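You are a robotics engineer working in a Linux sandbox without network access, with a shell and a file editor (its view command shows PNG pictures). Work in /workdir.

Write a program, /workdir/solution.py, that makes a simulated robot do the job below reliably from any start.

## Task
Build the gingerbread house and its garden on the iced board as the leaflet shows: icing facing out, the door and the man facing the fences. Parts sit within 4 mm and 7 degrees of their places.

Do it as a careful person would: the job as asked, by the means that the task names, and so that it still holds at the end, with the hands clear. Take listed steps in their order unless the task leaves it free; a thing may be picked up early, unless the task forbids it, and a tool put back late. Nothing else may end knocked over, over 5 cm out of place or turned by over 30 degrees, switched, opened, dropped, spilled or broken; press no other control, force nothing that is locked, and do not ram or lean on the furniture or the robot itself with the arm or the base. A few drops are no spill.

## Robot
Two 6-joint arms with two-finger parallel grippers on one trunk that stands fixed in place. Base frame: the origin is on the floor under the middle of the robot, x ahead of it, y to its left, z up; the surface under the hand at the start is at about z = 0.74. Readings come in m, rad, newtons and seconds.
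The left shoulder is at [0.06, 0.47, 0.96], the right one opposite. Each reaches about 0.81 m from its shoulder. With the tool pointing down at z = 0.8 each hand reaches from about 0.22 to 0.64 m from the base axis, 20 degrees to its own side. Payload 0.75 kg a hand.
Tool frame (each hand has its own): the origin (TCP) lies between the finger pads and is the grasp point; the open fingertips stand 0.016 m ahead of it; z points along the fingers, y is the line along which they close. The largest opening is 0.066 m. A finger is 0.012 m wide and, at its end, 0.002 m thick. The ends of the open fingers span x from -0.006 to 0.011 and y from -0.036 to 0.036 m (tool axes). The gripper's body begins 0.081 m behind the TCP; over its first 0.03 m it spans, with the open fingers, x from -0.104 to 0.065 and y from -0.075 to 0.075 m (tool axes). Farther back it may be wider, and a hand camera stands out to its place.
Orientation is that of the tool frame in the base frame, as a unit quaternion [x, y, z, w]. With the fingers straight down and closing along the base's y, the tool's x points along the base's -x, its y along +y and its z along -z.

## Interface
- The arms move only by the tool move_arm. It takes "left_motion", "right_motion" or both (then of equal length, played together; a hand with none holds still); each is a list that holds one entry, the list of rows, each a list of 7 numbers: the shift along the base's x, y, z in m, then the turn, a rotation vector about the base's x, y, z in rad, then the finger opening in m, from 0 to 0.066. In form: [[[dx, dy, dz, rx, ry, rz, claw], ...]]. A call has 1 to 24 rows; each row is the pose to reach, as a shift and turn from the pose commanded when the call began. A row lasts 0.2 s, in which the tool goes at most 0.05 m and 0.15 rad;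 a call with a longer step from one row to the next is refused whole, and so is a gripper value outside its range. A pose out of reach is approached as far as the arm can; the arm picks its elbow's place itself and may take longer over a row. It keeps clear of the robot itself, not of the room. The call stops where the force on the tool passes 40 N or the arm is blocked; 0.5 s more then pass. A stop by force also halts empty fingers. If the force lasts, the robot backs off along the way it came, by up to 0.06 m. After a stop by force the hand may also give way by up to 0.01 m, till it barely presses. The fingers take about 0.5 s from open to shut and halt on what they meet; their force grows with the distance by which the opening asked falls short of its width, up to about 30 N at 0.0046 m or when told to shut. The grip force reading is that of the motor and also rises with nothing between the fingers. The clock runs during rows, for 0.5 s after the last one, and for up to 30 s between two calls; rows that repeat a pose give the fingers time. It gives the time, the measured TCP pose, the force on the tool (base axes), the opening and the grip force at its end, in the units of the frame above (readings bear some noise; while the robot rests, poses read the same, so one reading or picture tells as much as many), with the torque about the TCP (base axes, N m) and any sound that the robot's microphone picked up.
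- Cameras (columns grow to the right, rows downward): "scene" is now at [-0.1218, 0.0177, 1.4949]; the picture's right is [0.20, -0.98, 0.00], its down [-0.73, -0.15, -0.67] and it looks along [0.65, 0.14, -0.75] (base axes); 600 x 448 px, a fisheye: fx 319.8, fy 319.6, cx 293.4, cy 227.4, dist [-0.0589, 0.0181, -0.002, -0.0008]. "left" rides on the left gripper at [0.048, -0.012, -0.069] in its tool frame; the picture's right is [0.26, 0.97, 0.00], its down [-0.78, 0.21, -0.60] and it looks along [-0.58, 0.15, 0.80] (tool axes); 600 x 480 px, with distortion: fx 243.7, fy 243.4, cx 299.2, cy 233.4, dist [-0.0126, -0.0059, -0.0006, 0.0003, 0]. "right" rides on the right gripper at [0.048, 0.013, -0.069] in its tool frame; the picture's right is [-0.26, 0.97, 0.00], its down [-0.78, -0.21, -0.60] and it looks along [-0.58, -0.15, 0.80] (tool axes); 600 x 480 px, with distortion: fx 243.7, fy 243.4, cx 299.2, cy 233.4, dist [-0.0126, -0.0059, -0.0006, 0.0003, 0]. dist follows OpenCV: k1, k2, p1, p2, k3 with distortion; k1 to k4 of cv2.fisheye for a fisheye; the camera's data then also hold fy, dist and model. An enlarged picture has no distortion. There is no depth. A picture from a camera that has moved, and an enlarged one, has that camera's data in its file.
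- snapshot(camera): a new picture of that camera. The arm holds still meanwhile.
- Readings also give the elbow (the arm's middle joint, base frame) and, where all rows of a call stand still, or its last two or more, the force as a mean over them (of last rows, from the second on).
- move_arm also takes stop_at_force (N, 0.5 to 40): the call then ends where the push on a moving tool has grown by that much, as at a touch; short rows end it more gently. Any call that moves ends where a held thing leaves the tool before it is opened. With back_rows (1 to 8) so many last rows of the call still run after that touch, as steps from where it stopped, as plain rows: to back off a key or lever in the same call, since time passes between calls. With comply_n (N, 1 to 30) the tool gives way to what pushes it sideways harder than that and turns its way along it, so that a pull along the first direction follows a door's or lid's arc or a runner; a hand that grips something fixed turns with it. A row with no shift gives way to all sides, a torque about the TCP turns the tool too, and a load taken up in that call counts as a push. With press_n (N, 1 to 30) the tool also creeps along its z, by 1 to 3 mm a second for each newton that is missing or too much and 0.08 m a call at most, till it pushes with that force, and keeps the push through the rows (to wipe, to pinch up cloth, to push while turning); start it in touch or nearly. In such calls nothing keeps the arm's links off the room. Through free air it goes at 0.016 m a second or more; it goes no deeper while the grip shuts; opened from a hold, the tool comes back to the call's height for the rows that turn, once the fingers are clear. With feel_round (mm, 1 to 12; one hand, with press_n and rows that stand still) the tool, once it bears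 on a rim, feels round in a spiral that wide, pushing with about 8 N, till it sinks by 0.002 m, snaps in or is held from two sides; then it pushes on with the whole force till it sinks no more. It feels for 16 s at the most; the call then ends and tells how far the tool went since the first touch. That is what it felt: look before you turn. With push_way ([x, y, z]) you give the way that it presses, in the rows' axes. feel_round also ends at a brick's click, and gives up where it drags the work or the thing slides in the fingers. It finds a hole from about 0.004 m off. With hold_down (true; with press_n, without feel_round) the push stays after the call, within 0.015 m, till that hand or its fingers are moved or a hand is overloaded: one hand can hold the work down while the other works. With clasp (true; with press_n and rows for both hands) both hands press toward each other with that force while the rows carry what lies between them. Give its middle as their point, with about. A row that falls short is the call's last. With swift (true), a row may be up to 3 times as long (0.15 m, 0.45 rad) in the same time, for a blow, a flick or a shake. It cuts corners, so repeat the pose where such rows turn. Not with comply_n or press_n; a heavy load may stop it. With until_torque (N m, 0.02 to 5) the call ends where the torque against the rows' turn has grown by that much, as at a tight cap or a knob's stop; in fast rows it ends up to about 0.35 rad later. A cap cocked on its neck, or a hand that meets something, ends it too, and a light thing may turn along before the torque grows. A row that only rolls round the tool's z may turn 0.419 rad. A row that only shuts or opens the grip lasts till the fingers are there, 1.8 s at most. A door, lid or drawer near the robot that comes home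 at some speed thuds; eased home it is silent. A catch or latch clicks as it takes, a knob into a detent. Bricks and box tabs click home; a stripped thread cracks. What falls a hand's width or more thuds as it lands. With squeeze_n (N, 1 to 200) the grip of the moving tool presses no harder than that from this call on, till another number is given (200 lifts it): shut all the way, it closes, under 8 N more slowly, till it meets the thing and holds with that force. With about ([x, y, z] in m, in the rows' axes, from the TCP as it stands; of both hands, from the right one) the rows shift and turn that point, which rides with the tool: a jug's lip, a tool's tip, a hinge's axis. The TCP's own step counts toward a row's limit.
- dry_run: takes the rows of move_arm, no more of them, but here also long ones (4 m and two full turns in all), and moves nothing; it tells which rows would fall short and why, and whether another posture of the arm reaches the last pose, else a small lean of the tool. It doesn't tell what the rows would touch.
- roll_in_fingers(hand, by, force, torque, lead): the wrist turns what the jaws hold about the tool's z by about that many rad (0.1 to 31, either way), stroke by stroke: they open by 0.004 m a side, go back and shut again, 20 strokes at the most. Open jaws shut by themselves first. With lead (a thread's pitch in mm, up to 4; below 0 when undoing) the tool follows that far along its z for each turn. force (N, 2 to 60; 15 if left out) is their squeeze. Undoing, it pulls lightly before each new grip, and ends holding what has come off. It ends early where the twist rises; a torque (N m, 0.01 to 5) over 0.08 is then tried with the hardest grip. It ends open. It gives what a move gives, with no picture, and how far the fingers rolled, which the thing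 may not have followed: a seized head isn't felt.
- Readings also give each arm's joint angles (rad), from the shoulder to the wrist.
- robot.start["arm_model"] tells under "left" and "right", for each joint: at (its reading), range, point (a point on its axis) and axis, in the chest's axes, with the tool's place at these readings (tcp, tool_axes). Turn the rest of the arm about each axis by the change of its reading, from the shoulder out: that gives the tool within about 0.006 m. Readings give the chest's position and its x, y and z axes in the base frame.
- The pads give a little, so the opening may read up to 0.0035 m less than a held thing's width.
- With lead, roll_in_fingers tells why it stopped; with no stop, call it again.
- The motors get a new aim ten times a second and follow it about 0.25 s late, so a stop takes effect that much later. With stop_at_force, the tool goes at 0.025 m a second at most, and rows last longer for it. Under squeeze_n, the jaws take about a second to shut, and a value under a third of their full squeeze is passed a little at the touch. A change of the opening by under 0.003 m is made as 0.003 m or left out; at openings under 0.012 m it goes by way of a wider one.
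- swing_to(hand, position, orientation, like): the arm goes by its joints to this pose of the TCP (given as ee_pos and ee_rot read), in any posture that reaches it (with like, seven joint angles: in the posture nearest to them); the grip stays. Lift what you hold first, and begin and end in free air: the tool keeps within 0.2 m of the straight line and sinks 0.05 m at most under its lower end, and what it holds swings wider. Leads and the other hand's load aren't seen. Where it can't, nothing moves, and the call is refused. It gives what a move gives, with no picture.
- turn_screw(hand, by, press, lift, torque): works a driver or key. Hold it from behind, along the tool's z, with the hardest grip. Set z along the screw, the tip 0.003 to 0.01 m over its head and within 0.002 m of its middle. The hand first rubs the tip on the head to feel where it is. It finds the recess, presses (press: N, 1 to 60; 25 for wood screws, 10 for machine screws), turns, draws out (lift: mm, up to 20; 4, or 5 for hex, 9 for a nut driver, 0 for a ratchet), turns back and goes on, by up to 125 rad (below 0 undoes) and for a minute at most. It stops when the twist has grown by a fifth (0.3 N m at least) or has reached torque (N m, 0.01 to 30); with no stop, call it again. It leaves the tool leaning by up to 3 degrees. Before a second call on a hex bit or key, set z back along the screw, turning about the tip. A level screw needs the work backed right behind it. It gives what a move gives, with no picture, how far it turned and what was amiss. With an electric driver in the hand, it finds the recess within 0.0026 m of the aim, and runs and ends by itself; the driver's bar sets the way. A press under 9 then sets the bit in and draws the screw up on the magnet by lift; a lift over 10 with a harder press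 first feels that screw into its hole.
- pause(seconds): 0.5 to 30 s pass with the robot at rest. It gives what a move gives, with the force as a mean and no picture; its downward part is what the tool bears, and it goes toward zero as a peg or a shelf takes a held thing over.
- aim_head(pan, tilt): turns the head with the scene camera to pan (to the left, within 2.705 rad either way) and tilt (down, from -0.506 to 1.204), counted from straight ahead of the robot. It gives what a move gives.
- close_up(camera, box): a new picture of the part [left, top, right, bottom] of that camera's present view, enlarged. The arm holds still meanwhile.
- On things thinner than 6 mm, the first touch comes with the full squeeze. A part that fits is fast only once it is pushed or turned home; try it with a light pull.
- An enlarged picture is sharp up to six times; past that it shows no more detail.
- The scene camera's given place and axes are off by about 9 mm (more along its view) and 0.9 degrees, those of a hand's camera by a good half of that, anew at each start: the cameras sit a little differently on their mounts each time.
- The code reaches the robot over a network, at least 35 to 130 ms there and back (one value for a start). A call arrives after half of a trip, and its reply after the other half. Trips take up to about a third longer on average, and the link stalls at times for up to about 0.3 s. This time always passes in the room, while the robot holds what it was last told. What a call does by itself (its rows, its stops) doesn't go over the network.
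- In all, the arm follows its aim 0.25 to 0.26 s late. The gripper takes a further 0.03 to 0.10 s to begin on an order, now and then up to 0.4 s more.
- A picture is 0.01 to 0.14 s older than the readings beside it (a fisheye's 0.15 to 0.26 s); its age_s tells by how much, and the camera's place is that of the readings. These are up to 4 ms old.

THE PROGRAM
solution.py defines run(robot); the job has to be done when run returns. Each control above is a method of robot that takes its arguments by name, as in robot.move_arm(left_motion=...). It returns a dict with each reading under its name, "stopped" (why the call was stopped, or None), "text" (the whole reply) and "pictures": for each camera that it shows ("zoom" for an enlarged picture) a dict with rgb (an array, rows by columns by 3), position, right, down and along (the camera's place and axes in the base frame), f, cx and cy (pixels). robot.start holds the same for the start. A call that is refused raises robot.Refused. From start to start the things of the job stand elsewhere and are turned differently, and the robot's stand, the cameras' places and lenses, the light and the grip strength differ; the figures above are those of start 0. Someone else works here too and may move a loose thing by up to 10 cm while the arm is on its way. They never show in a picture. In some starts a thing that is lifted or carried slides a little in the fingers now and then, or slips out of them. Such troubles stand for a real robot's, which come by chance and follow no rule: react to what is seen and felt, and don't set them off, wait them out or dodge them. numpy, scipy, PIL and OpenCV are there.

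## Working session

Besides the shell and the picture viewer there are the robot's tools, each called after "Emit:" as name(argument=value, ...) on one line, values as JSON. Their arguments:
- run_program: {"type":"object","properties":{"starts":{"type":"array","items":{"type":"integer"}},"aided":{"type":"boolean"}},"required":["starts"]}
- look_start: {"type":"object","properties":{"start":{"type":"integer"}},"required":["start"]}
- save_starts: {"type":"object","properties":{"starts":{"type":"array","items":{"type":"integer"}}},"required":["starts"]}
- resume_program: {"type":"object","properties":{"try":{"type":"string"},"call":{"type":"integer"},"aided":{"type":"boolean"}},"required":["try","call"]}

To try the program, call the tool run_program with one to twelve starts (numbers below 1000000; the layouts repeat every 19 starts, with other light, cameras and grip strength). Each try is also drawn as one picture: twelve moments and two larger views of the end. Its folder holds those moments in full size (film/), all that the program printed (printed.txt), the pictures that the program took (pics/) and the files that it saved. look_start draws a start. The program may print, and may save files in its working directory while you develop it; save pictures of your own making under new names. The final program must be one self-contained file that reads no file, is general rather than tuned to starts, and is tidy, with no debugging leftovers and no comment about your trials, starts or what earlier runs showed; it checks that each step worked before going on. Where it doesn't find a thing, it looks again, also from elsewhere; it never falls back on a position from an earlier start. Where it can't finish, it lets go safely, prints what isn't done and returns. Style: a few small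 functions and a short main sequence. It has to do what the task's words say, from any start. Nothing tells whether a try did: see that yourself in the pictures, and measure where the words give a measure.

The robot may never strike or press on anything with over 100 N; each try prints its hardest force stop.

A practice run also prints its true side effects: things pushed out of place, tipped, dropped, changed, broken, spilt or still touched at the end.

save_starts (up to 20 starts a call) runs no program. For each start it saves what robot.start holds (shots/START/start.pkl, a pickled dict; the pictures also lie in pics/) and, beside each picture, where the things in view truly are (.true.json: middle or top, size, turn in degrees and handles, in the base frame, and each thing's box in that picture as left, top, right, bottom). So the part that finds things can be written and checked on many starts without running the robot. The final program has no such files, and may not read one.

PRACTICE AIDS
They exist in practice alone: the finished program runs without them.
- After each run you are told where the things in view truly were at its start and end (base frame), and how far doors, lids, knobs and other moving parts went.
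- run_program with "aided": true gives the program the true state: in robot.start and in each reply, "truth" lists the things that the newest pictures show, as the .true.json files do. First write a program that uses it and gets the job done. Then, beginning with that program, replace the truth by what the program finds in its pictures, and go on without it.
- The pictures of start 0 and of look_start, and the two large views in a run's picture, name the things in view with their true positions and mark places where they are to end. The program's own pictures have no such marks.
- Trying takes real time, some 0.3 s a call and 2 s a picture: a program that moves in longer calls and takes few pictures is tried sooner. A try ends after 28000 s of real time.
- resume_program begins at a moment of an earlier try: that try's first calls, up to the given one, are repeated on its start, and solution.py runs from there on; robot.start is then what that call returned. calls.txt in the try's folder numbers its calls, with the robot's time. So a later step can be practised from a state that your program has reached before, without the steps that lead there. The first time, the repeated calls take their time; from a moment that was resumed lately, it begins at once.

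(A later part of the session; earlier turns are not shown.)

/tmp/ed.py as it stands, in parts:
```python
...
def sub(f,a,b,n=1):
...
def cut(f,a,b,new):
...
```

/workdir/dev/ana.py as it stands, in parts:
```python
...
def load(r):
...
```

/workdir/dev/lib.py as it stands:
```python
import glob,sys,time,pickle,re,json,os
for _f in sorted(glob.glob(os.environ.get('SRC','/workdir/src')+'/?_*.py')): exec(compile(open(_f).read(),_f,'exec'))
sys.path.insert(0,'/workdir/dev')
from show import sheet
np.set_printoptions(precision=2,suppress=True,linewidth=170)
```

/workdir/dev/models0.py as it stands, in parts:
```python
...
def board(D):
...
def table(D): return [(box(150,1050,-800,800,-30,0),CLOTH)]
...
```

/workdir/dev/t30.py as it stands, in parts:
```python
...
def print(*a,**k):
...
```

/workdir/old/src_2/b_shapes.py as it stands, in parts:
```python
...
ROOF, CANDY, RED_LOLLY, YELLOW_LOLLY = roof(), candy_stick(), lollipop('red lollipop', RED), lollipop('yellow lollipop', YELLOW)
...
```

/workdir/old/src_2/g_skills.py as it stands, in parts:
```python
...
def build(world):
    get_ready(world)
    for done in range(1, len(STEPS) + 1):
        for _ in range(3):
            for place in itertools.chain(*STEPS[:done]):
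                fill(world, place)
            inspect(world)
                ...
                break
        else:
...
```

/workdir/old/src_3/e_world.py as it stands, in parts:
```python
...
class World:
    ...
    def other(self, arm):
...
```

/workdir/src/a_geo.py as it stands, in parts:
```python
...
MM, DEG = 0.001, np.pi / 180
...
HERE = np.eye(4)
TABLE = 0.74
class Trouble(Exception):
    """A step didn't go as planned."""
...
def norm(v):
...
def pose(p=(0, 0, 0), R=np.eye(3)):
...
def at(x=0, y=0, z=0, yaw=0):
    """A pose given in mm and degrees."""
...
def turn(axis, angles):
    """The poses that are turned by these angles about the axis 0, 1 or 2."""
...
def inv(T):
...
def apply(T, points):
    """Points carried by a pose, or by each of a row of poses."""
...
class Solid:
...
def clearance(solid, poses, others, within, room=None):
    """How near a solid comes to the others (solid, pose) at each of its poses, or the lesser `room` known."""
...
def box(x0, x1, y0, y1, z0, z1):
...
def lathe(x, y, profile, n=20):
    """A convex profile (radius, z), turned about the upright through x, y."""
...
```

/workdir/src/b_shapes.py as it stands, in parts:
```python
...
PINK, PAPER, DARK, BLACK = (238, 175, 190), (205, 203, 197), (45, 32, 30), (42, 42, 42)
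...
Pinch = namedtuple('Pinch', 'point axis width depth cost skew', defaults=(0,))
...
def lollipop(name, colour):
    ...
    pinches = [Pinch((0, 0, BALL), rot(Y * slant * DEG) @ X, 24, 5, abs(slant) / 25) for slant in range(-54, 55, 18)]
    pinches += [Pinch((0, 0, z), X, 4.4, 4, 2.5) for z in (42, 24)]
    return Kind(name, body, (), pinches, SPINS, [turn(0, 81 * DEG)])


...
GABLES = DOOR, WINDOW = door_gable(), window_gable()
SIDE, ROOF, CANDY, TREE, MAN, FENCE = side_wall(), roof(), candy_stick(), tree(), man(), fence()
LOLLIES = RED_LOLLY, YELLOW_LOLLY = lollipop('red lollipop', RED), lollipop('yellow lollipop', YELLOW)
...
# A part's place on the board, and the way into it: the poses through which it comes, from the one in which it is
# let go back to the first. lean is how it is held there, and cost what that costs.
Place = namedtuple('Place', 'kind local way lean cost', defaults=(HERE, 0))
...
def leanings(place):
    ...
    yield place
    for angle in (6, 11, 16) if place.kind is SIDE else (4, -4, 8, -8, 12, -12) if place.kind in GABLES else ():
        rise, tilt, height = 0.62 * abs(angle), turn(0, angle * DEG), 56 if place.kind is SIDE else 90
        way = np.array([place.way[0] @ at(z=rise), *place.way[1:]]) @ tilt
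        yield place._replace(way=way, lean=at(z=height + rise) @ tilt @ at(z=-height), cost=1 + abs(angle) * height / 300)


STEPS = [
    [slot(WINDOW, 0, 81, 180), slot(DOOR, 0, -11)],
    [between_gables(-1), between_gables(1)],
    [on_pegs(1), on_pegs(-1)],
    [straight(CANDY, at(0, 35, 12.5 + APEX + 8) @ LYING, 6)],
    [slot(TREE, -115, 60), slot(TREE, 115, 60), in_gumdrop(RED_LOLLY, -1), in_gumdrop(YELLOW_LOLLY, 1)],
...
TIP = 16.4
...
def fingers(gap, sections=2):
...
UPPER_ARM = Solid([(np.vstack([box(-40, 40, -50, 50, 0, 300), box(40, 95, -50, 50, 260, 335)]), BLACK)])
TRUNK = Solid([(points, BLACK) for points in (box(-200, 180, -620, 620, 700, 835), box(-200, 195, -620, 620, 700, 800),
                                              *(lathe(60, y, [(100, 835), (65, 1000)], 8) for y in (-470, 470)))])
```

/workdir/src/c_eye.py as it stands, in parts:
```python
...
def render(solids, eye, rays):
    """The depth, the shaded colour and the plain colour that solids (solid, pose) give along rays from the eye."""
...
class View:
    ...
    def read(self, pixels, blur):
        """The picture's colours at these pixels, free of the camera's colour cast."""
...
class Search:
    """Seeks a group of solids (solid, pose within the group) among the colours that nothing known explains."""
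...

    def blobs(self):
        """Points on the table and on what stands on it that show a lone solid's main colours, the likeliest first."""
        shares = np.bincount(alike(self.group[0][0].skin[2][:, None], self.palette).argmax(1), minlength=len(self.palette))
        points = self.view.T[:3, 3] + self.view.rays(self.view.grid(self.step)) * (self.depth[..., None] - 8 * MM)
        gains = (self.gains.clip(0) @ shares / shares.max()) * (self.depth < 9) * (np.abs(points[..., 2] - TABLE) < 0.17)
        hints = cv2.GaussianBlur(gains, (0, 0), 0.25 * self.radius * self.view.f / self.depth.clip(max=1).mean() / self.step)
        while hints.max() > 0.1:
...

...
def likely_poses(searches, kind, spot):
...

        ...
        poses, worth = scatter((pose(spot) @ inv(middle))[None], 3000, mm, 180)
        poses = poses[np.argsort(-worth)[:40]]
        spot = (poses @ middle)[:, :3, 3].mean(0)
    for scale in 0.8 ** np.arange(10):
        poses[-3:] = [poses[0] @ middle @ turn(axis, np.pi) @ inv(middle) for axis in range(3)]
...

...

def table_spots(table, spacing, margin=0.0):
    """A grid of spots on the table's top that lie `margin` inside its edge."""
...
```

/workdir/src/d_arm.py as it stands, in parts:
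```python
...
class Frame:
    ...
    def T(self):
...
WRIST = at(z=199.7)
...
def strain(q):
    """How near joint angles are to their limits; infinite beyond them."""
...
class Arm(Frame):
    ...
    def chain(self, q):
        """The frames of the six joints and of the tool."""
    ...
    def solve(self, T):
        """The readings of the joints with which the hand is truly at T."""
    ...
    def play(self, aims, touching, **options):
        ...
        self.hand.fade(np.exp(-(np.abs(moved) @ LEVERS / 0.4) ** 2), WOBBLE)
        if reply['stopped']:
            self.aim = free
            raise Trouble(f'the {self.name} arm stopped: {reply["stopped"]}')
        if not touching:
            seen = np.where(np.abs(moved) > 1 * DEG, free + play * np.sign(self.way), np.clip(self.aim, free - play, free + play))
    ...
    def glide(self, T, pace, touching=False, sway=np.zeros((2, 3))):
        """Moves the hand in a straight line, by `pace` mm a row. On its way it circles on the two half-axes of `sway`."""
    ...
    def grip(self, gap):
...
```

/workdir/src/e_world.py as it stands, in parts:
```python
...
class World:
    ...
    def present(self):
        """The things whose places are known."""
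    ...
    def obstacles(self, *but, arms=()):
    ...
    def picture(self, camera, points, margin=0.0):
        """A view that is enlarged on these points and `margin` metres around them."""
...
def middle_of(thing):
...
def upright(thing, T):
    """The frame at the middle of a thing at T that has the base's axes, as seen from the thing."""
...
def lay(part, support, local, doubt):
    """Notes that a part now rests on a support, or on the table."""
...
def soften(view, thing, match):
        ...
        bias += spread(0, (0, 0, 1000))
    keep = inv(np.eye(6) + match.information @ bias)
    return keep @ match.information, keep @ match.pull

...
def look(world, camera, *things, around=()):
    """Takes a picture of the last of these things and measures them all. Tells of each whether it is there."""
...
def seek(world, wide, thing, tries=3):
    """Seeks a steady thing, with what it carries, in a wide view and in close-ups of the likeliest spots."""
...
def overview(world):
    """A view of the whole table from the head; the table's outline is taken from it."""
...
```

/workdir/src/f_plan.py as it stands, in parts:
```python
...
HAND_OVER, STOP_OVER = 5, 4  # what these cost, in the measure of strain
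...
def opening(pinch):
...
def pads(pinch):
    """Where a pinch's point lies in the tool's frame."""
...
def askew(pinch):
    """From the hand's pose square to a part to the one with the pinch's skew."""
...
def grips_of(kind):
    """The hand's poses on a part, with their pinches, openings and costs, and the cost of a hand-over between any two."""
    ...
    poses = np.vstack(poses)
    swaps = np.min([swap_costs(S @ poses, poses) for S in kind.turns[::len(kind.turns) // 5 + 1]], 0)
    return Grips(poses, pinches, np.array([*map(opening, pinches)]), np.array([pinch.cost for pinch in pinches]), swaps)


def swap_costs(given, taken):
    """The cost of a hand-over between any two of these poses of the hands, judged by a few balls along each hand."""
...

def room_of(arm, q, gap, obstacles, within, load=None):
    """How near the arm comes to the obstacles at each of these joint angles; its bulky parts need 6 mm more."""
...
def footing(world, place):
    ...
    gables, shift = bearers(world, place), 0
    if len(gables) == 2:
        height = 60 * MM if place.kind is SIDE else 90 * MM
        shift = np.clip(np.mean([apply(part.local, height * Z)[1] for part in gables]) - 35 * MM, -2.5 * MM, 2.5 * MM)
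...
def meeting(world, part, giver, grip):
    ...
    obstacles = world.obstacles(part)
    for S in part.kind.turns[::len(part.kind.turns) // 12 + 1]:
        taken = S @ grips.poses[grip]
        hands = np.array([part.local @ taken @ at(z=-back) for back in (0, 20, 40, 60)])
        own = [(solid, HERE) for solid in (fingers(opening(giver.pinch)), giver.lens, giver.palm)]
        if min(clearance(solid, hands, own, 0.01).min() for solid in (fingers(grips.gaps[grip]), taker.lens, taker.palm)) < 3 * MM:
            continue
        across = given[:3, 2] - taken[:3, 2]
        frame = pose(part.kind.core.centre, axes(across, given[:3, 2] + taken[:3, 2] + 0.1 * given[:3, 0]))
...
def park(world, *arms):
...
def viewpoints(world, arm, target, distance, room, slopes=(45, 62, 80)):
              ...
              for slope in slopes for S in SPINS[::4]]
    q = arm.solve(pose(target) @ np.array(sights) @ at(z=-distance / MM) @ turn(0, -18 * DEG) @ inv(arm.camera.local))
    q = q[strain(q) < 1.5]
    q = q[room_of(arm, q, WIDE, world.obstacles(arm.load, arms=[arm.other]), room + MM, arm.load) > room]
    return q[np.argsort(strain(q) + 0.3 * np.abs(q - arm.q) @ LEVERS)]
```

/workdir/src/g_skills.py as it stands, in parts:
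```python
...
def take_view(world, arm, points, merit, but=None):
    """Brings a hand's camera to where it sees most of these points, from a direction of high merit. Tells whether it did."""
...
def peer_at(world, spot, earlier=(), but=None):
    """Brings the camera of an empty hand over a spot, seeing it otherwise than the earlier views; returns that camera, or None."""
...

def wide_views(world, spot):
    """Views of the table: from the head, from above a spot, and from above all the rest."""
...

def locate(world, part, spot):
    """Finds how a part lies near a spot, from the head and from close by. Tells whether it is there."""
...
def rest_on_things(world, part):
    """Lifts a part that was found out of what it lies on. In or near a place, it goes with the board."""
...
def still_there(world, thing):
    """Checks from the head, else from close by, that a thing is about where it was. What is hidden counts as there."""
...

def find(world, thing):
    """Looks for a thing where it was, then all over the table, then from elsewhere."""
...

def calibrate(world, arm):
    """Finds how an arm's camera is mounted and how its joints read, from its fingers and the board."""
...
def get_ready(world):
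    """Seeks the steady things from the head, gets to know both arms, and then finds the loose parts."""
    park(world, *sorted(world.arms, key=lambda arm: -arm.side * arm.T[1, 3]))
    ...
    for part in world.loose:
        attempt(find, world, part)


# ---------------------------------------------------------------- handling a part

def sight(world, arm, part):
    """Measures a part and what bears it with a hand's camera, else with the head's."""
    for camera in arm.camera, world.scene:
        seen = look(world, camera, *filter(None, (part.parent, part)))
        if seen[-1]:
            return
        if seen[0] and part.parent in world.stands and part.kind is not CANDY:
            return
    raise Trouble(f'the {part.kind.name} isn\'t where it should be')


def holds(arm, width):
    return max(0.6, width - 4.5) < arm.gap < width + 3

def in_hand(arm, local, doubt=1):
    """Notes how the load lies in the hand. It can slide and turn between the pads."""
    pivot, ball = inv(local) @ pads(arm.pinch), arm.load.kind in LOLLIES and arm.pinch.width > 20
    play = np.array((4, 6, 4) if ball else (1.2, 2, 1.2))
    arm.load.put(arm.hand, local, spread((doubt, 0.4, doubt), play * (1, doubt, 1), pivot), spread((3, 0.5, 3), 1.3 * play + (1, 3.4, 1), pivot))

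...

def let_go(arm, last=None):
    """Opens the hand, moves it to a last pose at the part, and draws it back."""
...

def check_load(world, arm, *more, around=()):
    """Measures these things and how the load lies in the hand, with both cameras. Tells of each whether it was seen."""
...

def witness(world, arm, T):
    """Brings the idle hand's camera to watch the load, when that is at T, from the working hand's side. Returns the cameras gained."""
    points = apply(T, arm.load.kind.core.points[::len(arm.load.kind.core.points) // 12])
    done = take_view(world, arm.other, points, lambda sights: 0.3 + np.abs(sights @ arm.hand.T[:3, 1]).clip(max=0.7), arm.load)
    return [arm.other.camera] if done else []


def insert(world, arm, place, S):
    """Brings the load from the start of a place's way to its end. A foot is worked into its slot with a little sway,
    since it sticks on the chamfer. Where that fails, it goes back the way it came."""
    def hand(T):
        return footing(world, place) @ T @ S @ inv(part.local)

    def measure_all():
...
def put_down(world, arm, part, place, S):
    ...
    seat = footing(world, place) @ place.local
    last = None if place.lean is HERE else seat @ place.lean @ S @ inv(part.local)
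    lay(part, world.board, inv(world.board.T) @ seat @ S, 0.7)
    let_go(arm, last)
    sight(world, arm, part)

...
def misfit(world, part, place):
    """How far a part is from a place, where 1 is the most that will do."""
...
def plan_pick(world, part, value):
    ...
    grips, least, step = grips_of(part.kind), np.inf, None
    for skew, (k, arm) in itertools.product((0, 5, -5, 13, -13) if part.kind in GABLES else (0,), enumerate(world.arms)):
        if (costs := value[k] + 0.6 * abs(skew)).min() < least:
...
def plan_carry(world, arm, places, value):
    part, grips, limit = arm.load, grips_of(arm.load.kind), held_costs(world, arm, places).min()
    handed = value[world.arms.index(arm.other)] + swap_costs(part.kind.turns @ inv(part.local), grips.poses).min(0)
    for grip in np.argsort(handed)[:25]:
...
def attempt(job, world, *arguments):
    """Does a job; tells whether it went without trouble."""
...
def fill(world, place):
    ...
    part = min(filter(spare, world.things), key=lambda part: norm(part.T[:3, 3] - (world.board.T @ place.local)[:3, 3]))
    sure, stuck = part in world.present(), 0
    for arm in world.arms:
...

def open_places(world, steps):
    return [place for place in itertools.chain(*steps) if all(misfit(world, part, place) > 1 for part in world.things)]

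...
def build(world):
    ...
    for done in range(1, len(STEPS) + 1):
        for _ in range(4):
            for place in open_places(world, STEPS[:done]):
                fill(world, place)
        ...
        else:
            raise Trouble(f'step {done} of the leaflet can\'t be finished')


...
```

```bash
cd /workdir; cat > /tmp/e1.py <<'E'
exec(open('/tmp/ed.py').read())
# shapes
sub('b_shapes.py',"""    pinches += [Pinch((0, 0, z), X, 4.4, 4, 2.5) for z in (42, 24)]
""","")
sub('b_shapes.py',"""TRUNK = Solid([(points, BLACK) for points in (box(-200, 180, -620, 620, 700, 835), box(-200, 195, -620, 620, 700, 800),
                                              *(lathe(60, y, [(100, 835), (65, 1000)], 8) for y in (-470, 470)))])""",
"""TRUNK = Solid([(points, BLACK) for points in (box(-200, 180, -620, 620, 700, 837),
                                              *(lathe(60, y, [(100, 835), (65, 1000)], 8) for y in (-470, 470)))])""")
sub('b_shapes.py',"""56 if place.kind is SIDE else 90
""","""49 if place.kind is SIDE else 84
""")
sub('b_shapes.py',"""        yield place._replace(way=way, lean=at(z=height + rise) @ tilt @ at(z=-height), cost=1 + abs(angle) * height / 300)""",
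"""        lean = at(0, 3.5 * np.sign(angle), height + rise) @ tilt @ at(z=-height)
        yield place._replace(way=way, lean=lean, cost=1 + abs(angle) * height / 270)""")
sub('b_shapes.py',"""# let go back to the first. lean is how it is held there, and cost what that costs.""",
"""# let go back to the first. One that is let go leaning has a cost, and a lean: about where the hand would have it,
# if it still held it after pushing it upright.""")
# eye
sub('c_eye.py','''    def blobs(self):
        """Points on the table and on what stands on it that show a lone solid's main colours, the likeliest first."""''',
'''    def blobs(self, table):
        """Points on the table and on what stands on it that show a lone solid's main colours, the likeliest first."""''')
sub('c_eye.py',"""        gains = (self.gains.clip(0) @ shares / shares.max()) * (self.depth < 9) * (np.abs(points[..., 2] - TABLE) < 0.17)
""","""        gains = (self.gains.clip(0) @ shares / shares.max()) * (np.abs(points[..., 2] - TABLE) < 0.17) * (inland(table, points) > 0)
""")
sub('c_eye.py',"""        poses = poses[np.argsort(-worth)[:40]]
        spot = (poses @ middle)[:, :3, 3].mean(0)
""","""        best = np.argsort(-worth)[:40]
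        poses = poses[best]
        spot = np.average((poses @ middle)[:, :3, 3], 0, worth[best].clip(1e-6))
""")
cut('c_eye.py','def table_spots(',None,'''def inland(table, points):
    """How far inside the table's edge points lie."""
    sides = table.planes[np.abs(table.planes[:, 2]) < 0.5]
    return -(points @ sides[:, :3].T + sides[:, 3]).max(-1)


def table_spots(table, spacing, margin=0.0):
    """A grid of spots on the table's top that lie `margin` inside its edge."""
    grid = [np.arange(table.low[0, k] + 0.3 * spacing, table.high[0, k], spacing) for k in (0, 1)]
    spots = np.stack(np.meshgrid(*grid, [TABLE]), -1).reshape(-1, 3)
    return spots[inland(table, spots) > margin]
''')
# arm
sub('d_arm.py',"""        if reply['stopped']:
            self.aim = free
            raise Trouble(f'the {self.name} arm stopped: {reply["stopped"]}')
""","""        if reply['stopped'] or 'out of reach' in reply['text']:
            self.aim = free
            raise Trouble(f'the {self.name} arm stopped: {reply["stopped"] or "out of reach"}')
""")
# world
sub('e_world.py',"""    \"\"\"The information and the pull of a match, less what the model's own faults take from them.\"\"\"""",
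"""    \"\"\"The information and the pull of a match, less what the model's own faults and missed marks take from them.\"\"\"""")
sub('e_world.py',"""    keep = inv(np.eye(6) + match.information @ bias)
""","""    keep = min(1, match.share / 0.75) ** 4 * inv(np.eye(6) + match.information @ bias)
""")
# plan
sub('f_plan.py',"""    swaps = np.min([swap_costs(S @ poses, poses) for S in kind.turns[::len(kind.turns) // 5 + 1]], 0)
""","""    swaps = np.min([swap_costs(kind, S @ poses, poses) for S in kind.turns], 0)
""")
cut('f_plan.py','def swap_costs(','def room_of(','''def swap_costs(kind, given, taken):
    """The cost of a hand-over between any two of these poses of the hands, judged by a few balls along each hand.
    On a lollipop's head the fingers of both hands pass between each other."""
    tips = [(x, y, z, r) for x, z, r in ((3, 10, 7), (2, -6, 12)) for y in ((-15, 15) if kind in LOLLIES else (0,))]
    balls = np.array([*tips, (0, 0, -30, 20), (0, 0, -58, 26), (0, 0, -110, 60), (50, 0, -88, 22), (-85, 0, -118, 42)]) * MM
    a, b = (apply(poses, balls[:, :3]) for poses in (given, taken))
    room = functools.reduce(np.minimum, (cdist(a[:, i], b[:, j]) - balls[i, 3] - balls[j, 3]
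                                         for i, j in itertools.product(range(len(balls)), repeat=2)))
    return np.where(room > 5 * MM, HAND_OVER + 2 * np.clip(1 - room / (20 * MM), 0, 1), np.inf)


''')
sub('f_plan.py',"""    if len(gables) == 2:
""","""    if len(gables) == 2 and place.kind is not CANDY:
""")
sub('f_plan.py',"""    for S in part.kind.turns[::len(part.kind.turns) // 12 + 1]:
        taken = S @ grips.poses[grip]
        hands = np.array([part.local @ taken @ at(z=-back) for back in (0, 20, 40, 60)])
        own = [(solid, HERE) for solid in (fingers(opening(giver.pinch)), giver.lens, giver.palm)]
        if min(clearance(solid, hands, own, 0.01).min() for solid in (fingers(grips.gaps[grip]), taker.lens, taker.palm)) < 3 * MM:
            continue
""","""    own, others = ([fingers(pinch.width), fingers(opening(pinch)), arm.lens, arm.palm]
                   for arm, pinch in ((giver, giver.pinch), (taker, grips.pinches[grip])))
    for taken in part.kind.turns[::len(part.kind.turns) // 25 + 1] @ grips.poses[grip]:
        hands = np.array([part.local @ taken @ at(z=-back) for back in (0, 20, 40, 60)])
        if any(clearance(solid, hands, [(solid, HERE) for solid in own], 0.01).min() < 3 * MM for solid in others):
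            continue
""")
sub('f_plan.py',"""    q = arm.solve(pose(target) @ np.array(sights) @ at(z=-distance / MM) @ turn(0, -18 * DEG) @ inv(arm.camera.local))
    q = q[strain(q) < 1.5]
""","""    hands = pose(target) @ np.array(sights) @ at(z=-distance / MM) @ turn(0, -18 * DEG) @ inv(arm.camera.local)
    q = arm.solve(hands[(hands @ inv(WRIST))[:, 0, 3] > 0.08])
    q = q[strain(q) < 1.5]
""")
# skills
cut('g_skills.py','def wide_views(','def locate(','''def wide_views(world, thing):
    """Views of the table: from the head, from above where a thing was, and from above the rest, what the head can't see first."""
    park(world, *world.arms)
    yield overview(world)
    spots = table_spots(world.table, 0.02, 0.02) + 0.01 * Z
    eye, was = world.scene.T[:3, 3], middle_of(thing)
    hidden = render(world.obstacles(), eye, spots - eye)[0] < 1
    free = render(world.obstacles(), 9 * Z, spots - 9 * Z)[0] > 1
    worth = free * (0.01 + hidden) + 99 * (norm(spots - was) < 0.05)
    while worth.max() > 0:
        near = cdist(spots, spots) < 0.14
        middle = (near @ worth).argmax()
        spot, worth = np.average(spots, 0, near[middle] * worth), worth * ~near[middle]
        if camera := peer_at(world, spot):
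            yield world.picture(camera, spot[None], 0.25)


''')
cut('g_skills.py','def find(world, thing):','def calibrate(','''def find(world, thing, views=None):
    """Looks for a thing where it was, then all over the table, then from elsewhere, in so many views at the most."""
    park(world, *world.arms)
    fixed = thing.kind.steady or thing.parent in (world.board, *world.stands) and attempt(find, world, thing.parent)
    if thing.known and fixed and still_there(world, thing):
        return
    thing.known = False
    for view in itertools.islice(wide_views(world, thing), views):
        if thing.kind.steady:
            if seek(world, view, thing):
                return
        else:
            blobs = Search(view, [(thing.kind.look, HERE)], 2).blobs(world.table)
            if any(locate(world, thing, spot) for spot in itertools.islice(blobs, 3)):
                return rest_on_things(world, thing)
    if views is None:
        raise Trouble(f'can\\'t find the {thing.kind.name}')


''')
sub('g_skills.py',"""        attempt(find, world, part)


# ---------------------------------------------------------------- handling""","""        attempt(find, world, part, 1)


# ---------------------------------------------------------------- handling""")
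sub('g_skills.py',"""and then finds the loose parts.""","""and then finds the loose parts that are in view.""")
cut('g_skills.py','def sight(','def holds(','''def sight(world, arm, part):
    """Measures a part and what bears it with a hand's camera, else with the head's. From afar a lollipop's stick
    can seem to lie in many ways, so the head can't overrule the hand about it."""
    for camera in arm.camera, world.scene:
        seen = look(world, camera, *filter(None, (part.parent, part)))
        if seen[-1] or seen[0] and part.parent in world.stands and part.kind is not CANDY:
            return
        if seen[-1] is False and part.kind in LOLLIES and part.parent is None:
            break
    raise Trouble(f'the {part.kind.name} isn\\'t where it should be')


''')
sub('g_skills.py',"""    pivot, ball = inv(local) @ pads(arm.pinch), arm.load.kind in LOLLIES and arm.pinch.width > 20
    play = np.array((4, 6, 4) if ball else (1.2, 2, 1.2))
""","""    pivot, play = inv(local) @ pads(arm.pinch), np.array((4, 6, 4) if arm.load.kind in LOLLIES else (1.2, 2, 1.2))
""")
cut('g_skills.py','def let_go(','def check_load(','''def let_go(arm, push=None):
    """Opens the hand, gives the part a last push, and draws the hand back."""
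    arm.grip(opening(arm.pinch))
    arm.load = None
    if push is not None:
        arm.glide(pose(push) @ arm.hand.T, 3, True)
    arm.glide(arm.hand.T @ at(z=-20), 6)
    arm.glide(arm.hand.T @ at(z=-40), 14)


''')
sub('g_skills.py',"""    last = None if place.lean is HERE else seat @ place.lean @ S @ inv(part.local)
    lay(part, world.board, inv(world.board.T) @ seat @ S, 0.7)
    let_go(arm, last)
""","""    tips = apply(inv(seat) @ arm.hand.T, TIP * MM * Z)[1] + np.sign(place.lean[1, 2]) * (opening(arm.pinch) - arm.pinch.width) / 2 * MM
    lay(part, world.board, inv(world.board.T) @ seat @ S, 0.7)
    let_go(arm, None if place.lean is HERE else -tips * seat[:3, 1])
""")
cut('g_skills.py','def witness(','def insert(','''def witness(world, arm, T):
    """Brings the idle hand's camera to watch the load, when that is at T: from the working hand's side, but a roof
    from across its ridge, along which it has the least play. Returns the cameras gained."""
    def merit(sights):
        if arm.load.kind is ROOF:
            return 1.1 - np.abs(sights @ T[:3, 1]).clip(0.2)
        return 0.3 + np.abs(sights @ arm.hand.T[:3, 1]).clip(max=0.7)

    points = apply(T, arm.load.kind.core.points[::len(arm.load.kind.core.points) // 12])
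    return [arm.other.camera] if take_view(world, arm.other, points, merit, arm.load) else []


''')
sub('g_skills.py',"""    \"\"\"A gable that no hand reaches squarely is gripped askew.\"\"\"""","""    \"\"\"A gable or wall that no hand reaches squarely is gripped askew.\"\"\"""")
sub('g_skills.py',"if part.kind in GABLES else (0,), enumerate","if part.kind in (*GABLES, SIDE) else (0,), enumerate")
sub('g_skills.py',"swap_costs(part.kind.turns @","swap_costs(part.kind, part.kind.turns @")
sub('g_skills.py',"sure, stuck = part in world.present(), 0","sure, stuck = part in world.present() and part.parent is not world.board, 0")
sub('g_skills.py',"""def open_places(world, steps):
    return [place for place in itertools.chain(*steps) if all(misfit(world, part, place) > 1 for part in world.things)]""",
"""def open_places(world, steps, limit=1):
    return [place for place in itertools.chain(*steps) if all(misfit(world, part, place) > limit for part in world.things)]""")
sub('g_skills.py',"""        for _ in range(4):
            for place in open_places(world, STEPS[:done]):""","""        for _ in range(3):
            for place in open_places(world, STEPS[:done]):""")
sub('g_skills.py',"""        else:
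            raise Trouble(f'step {done} of""","""        if open_places(world, STEPS[:done], 2):
            raise Trouble(f'step {done} of""")
E
python /tmp/e1.py; grep -n "blobs\|wide_views\|swap_costs" dev/*.py | grep -v "^dev/t[0-9]*\.py" ; cat > /tmp/a.py <<'E'
exec(open('/workdir/dev/lib.py').read())
for k in RED_LOLLY,CANDY,ROOF:
    t=time.time(); g=grips_of(k); f=np.isfinite(g.swaps); print(k.name,len(g.poses),f.mean(),f.any(1).mean(),np.sort(g.swaps[f])[[0,f.sum()//2]],time.time()-t)
g=grips_of(RED_LOLLY); f=np.isfinite(g.swaps)
import collections
print(collections.Counter((round(g.costs[i]*25),round(g.costs[j]*25)) for i,j in zip(*np.nonzero(f))))
E
timeout 200 python /tmp/a.py
```

```text
red lollipop 267 0.06188893097111756 0.850187265917603 [6.27 6.38] 0.6211636066436768
candy stick 118 0.784472852628555 0.9915254237288136 [5. 5.] 0.17792940139770508
roof 296 0.38508948137326515 1.0 [5. 5.] 0.2881584167480469
Counter({(54, 36): 632, (36, 54): 632, (36, 36): 528, (54, 18): 412, (18, 54): 412, (36, 18): 300, (18, 36): 300, (54, 0): 192, (0, 54): 192, (18, 18): 184, (36, 0): 152, (0, 36): 152, (18, 0): 132, (0, 18): 132, (0, 0): 60})
```

```bash
cd /workdir && wc -l src/*.py && ls dev old && cat dev/mock.py && cat dev/build.py
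```

```text
   242 src/a_geo.py
   276 src/b_shapes.py
   356 src/c_eye.py
   228 src/d_arm.py
   199 src/e_world.py
   223 src/f_plan.py
   483 src/g_skills.py
  2007 total
dev:
ana.py
arm12.pkl
arm13.pkl
arm4.pkl
arm8.pkl
ba.py
base0.py
build.py
devlib.py
e1.py
e2.py
fing.pkl
keep.py
lib.py
loc_14_37.pkl
loc_14_50.pkl
loc_14_51.pkl
loc_14_52.pkl
loc_14_57.pkl
loc_14_59.pkl
loc_14_62.pkl
loc_14_64.pkl
loc_14_65.pkl
loc_14_68.pkl
loc_14_80.pkl
loc_14_85.pkl
lolly.pkl
mock.py
models0.py
p1_geo.py
p2_solid.py
p4_eye.py
rect.py
reg.py
reg2.py
show.py
t1.py
t10.py
t11.py
t12.py
t13.py
t14.py
t15.py
t16.py
t17.py
t18.py
t19.py
t2.py
t20.py
t21.py
t22.py
t23.py
t24.py
t25.py
t26.py
t27.py
t28.py
t29.py
t3.py
t30.py
t31.py
t32.py
t33.py
t34.py
t35.py
t36.py
t37.py
t38.py
t39.py
t4.py
t40.py
t41.py
t42.py
t43.py
t44.py
t45.py
t46.py
t47.py
t48.py
t49.py
t5.py
t6.py
t7.py
t8.py
t9.py
wrap.py
x1.py
x2.py
x3.py
x4.py

old:
ba2.pkl
ba4.pkl
ba5.pkl
explore_solution.py
o1.txt
o2.txt
src_0
src_1
src_2
src_3
src_4
t1.py
t10.py
t11.py
t12.py
t13.py
t14.py
t15.py
t16.py
t17.py
t2.py
t3.py
t4.py
t5.py
t6.py
t7.py
t8.py
t9.py
exec(open('/workdir/dev/lib.py').read())
def layouts():
    L={}
    for line in open('/workdir/lay.txt'):
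        if line.startswith('START'): cur=L.setdefault(int(line.split()[1]),[]); continue
        m=re.match(r'\s+([a-z ]+?)\s+(\[.*?\]) (\[.*?\]) (\S+) (\S+) ',line)
        cur.append((m[1],np.array(eval(m[2])),float(m[4]),float(m[5])))
    return L
LAY=layouts(); _D=pickle.load(open('/workdir/dev/lolly.pkl','rb'))
class R:
    class Refused(Exception): pass
def mock_world(k):
    r=R(); r.start=pickle.load(open(f'/workdir/shots/{k}/start.pkl','rb'))
    w=World(r); w.scene.put(None,at(-120,0,1490),0)
    for s in w.stands: s.known=False
    roofs=[t for t in w.loose if t.kind is ROOF]
    for name,c,yaw,tilt in LAY[k]:
        flat=pose([*c[:2],TABLE])@at(yaw=yaw)
        if name=='iced board':
            w.board.put(None,flat,0); w.leaflet.put(None,flat@at(0,220),0)
            w.table=Solid([(box(c[0]/MM-200,c[0]/MM+520,c[1]/MM-650,c[1]/MM+650,715,740),CLOTH)])
        if name=='wall stand': w.stands[0].put(None,flat,0)
        if name=='gingerbread door gable' and not w.stands[0].known: w.stands[0].put(None,flat@at(0,-35),0)
        if name=='gingerbread man' and not w.stands[1].known: w.stands[1].put(None,flat,0)
        if name=='trimmings stand': w.stands[1].put(None,flat,0)
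        if name=='candy stick': w.stands[2].put(None,flat,0)
        if name=='gingerbread roof': roofs.pop().put(None,flat,0)
        if 'lollipop' in name:
            t=next(t for t in w.loose if t.kind.name==name)
            t.put(None,pose(c)@at(yaw=_D.get((k,name),yaw-90)+90)@turn(0,tilt*DEG)@pose(-t.kind.core.centre),0)
    for a in w.arms: a.q=a.home.copy(); a.correct(0)
    return w
ROWS=[0]
def _drive(self,path,wait,touching=False):
    ROWS[0]+=len(path)+wait+2.5
    self.q=np.array(path[-1]); self.correct(0)
def _grip(self,gap):
    ROWS[0]+=7; self.claw=gap; self.gap=gap if gap else self._w
Arm.drive=_drive; Arm.grip=_grip
LOOKS=[0]
def look(w,c,*a,**k): LOOKS[0]+=1; return [True]*len(a)
def find(w,t):
    if not t.known: raise SystemExit
    park(w,*w.arms)
    if t.parent is None and not t.kind.steady and not peer_at(w,middle_of(t)): print('NOPEER',end=' ')
_take=take
def take(w,arm,part,G,pinch):
    arm._w=pinch.width; arm.gap=opening(pinch)
    return _take(w,arm,part,G,pinch)
_plan=plan
def describe(step):
    if not step: return 'NOGRIP'
    f,arm,part=step[:3]; s=f'{f.__name__[:4]}:{arm.name[0]}'
    if f.__name__ in('pick_up','hand_over'):
        p=step[-1]; G=step[-2]; s+=f'({p.point[0]:.0f},{p.point[2]:.0f},w{p.width:.0f}'+(f',s{p.skew})' if p.skew else ')')
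    else: s+=('%.0f'%(np.arccos(step[3].lean[2,2])/DEG) if any(step[3].local is p.local for p in itertools.chain(*STEPS)) else 'YARD' if step[3].local is YARD.local else 'TABLE')+f'(z{(w.board.T@step[3].local@step[4]@inv(part.local))[2,2]:.1f})'
    return s
def plan(w,part,place):
    t=time.time(); step=_plan(w,part,place); print(describe(step)+(f'[{time.time()-t:.0f}s]' if time.time()-t>3 else ''),end=' ',flush=True); return step
_route=route
def route(w,arm,goal):
    t=time.time()
    try: r=_route(w,arm,goal)
    except Trouble:
        obs=w.obstacles(arm.load,arms=[arm.other]); print('ROUTEFAIL',arm.q,goal,room_of(arm,np.array([arm.q,goal]),arm.gap if arm.load else max(arm.gap,arm.claw),obs,0.03,arm.load)/MM,arm.other.q); raise SystemExit
    if time.time()-t>1.5 or len(r)>3: print('{route %d %.0fs}'%(len(r),time.time()-t),end=' ')
    return r
if __name__=='__main__':
  for k in map(int,sys.argv[1:]):
    w=mock_world(k); t0=time.time(); ROWS[0]=LOOKS[0]=0
    print('== layout',k,'unknown:',[t.kind.name for t in w.things if not t.known])
    for place in itertools.chain(*STEPS):
        if not any(t.known and t.kind is place.kind and all(misfit(w,t,o)>1 for o in itertools.chain(*STEPS)) for t in w.things): continue
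        print(place.kind.name[:6].upper(),end=' ')
        try: fill(w,place)
        except Trouble as e: print('FAILED',e); break
    print('  time %.0f s, sim %.0f s, looks %d'%(time.time()-t0,ROWS[0]*0.2,LOOKS[0]))
import glob,sys
src=''.join(open(f).read() for f in sorted(glob.glob('/workdir/src/?_*.py')))
extra=''.join('\n\n'+open('/workdir/dev/'+f).read() for f in sys.argv[1:] if f.endswith('.py'))
extra+=''.join('\n'+f for f in sys.argv[1:] if not f.endswith('.py'))+'\n'
open('/workdir/solution.py','w').write(src+(extra if sys.argv[1:] else ''))
print(len(src.splitlines()),'lines')
```

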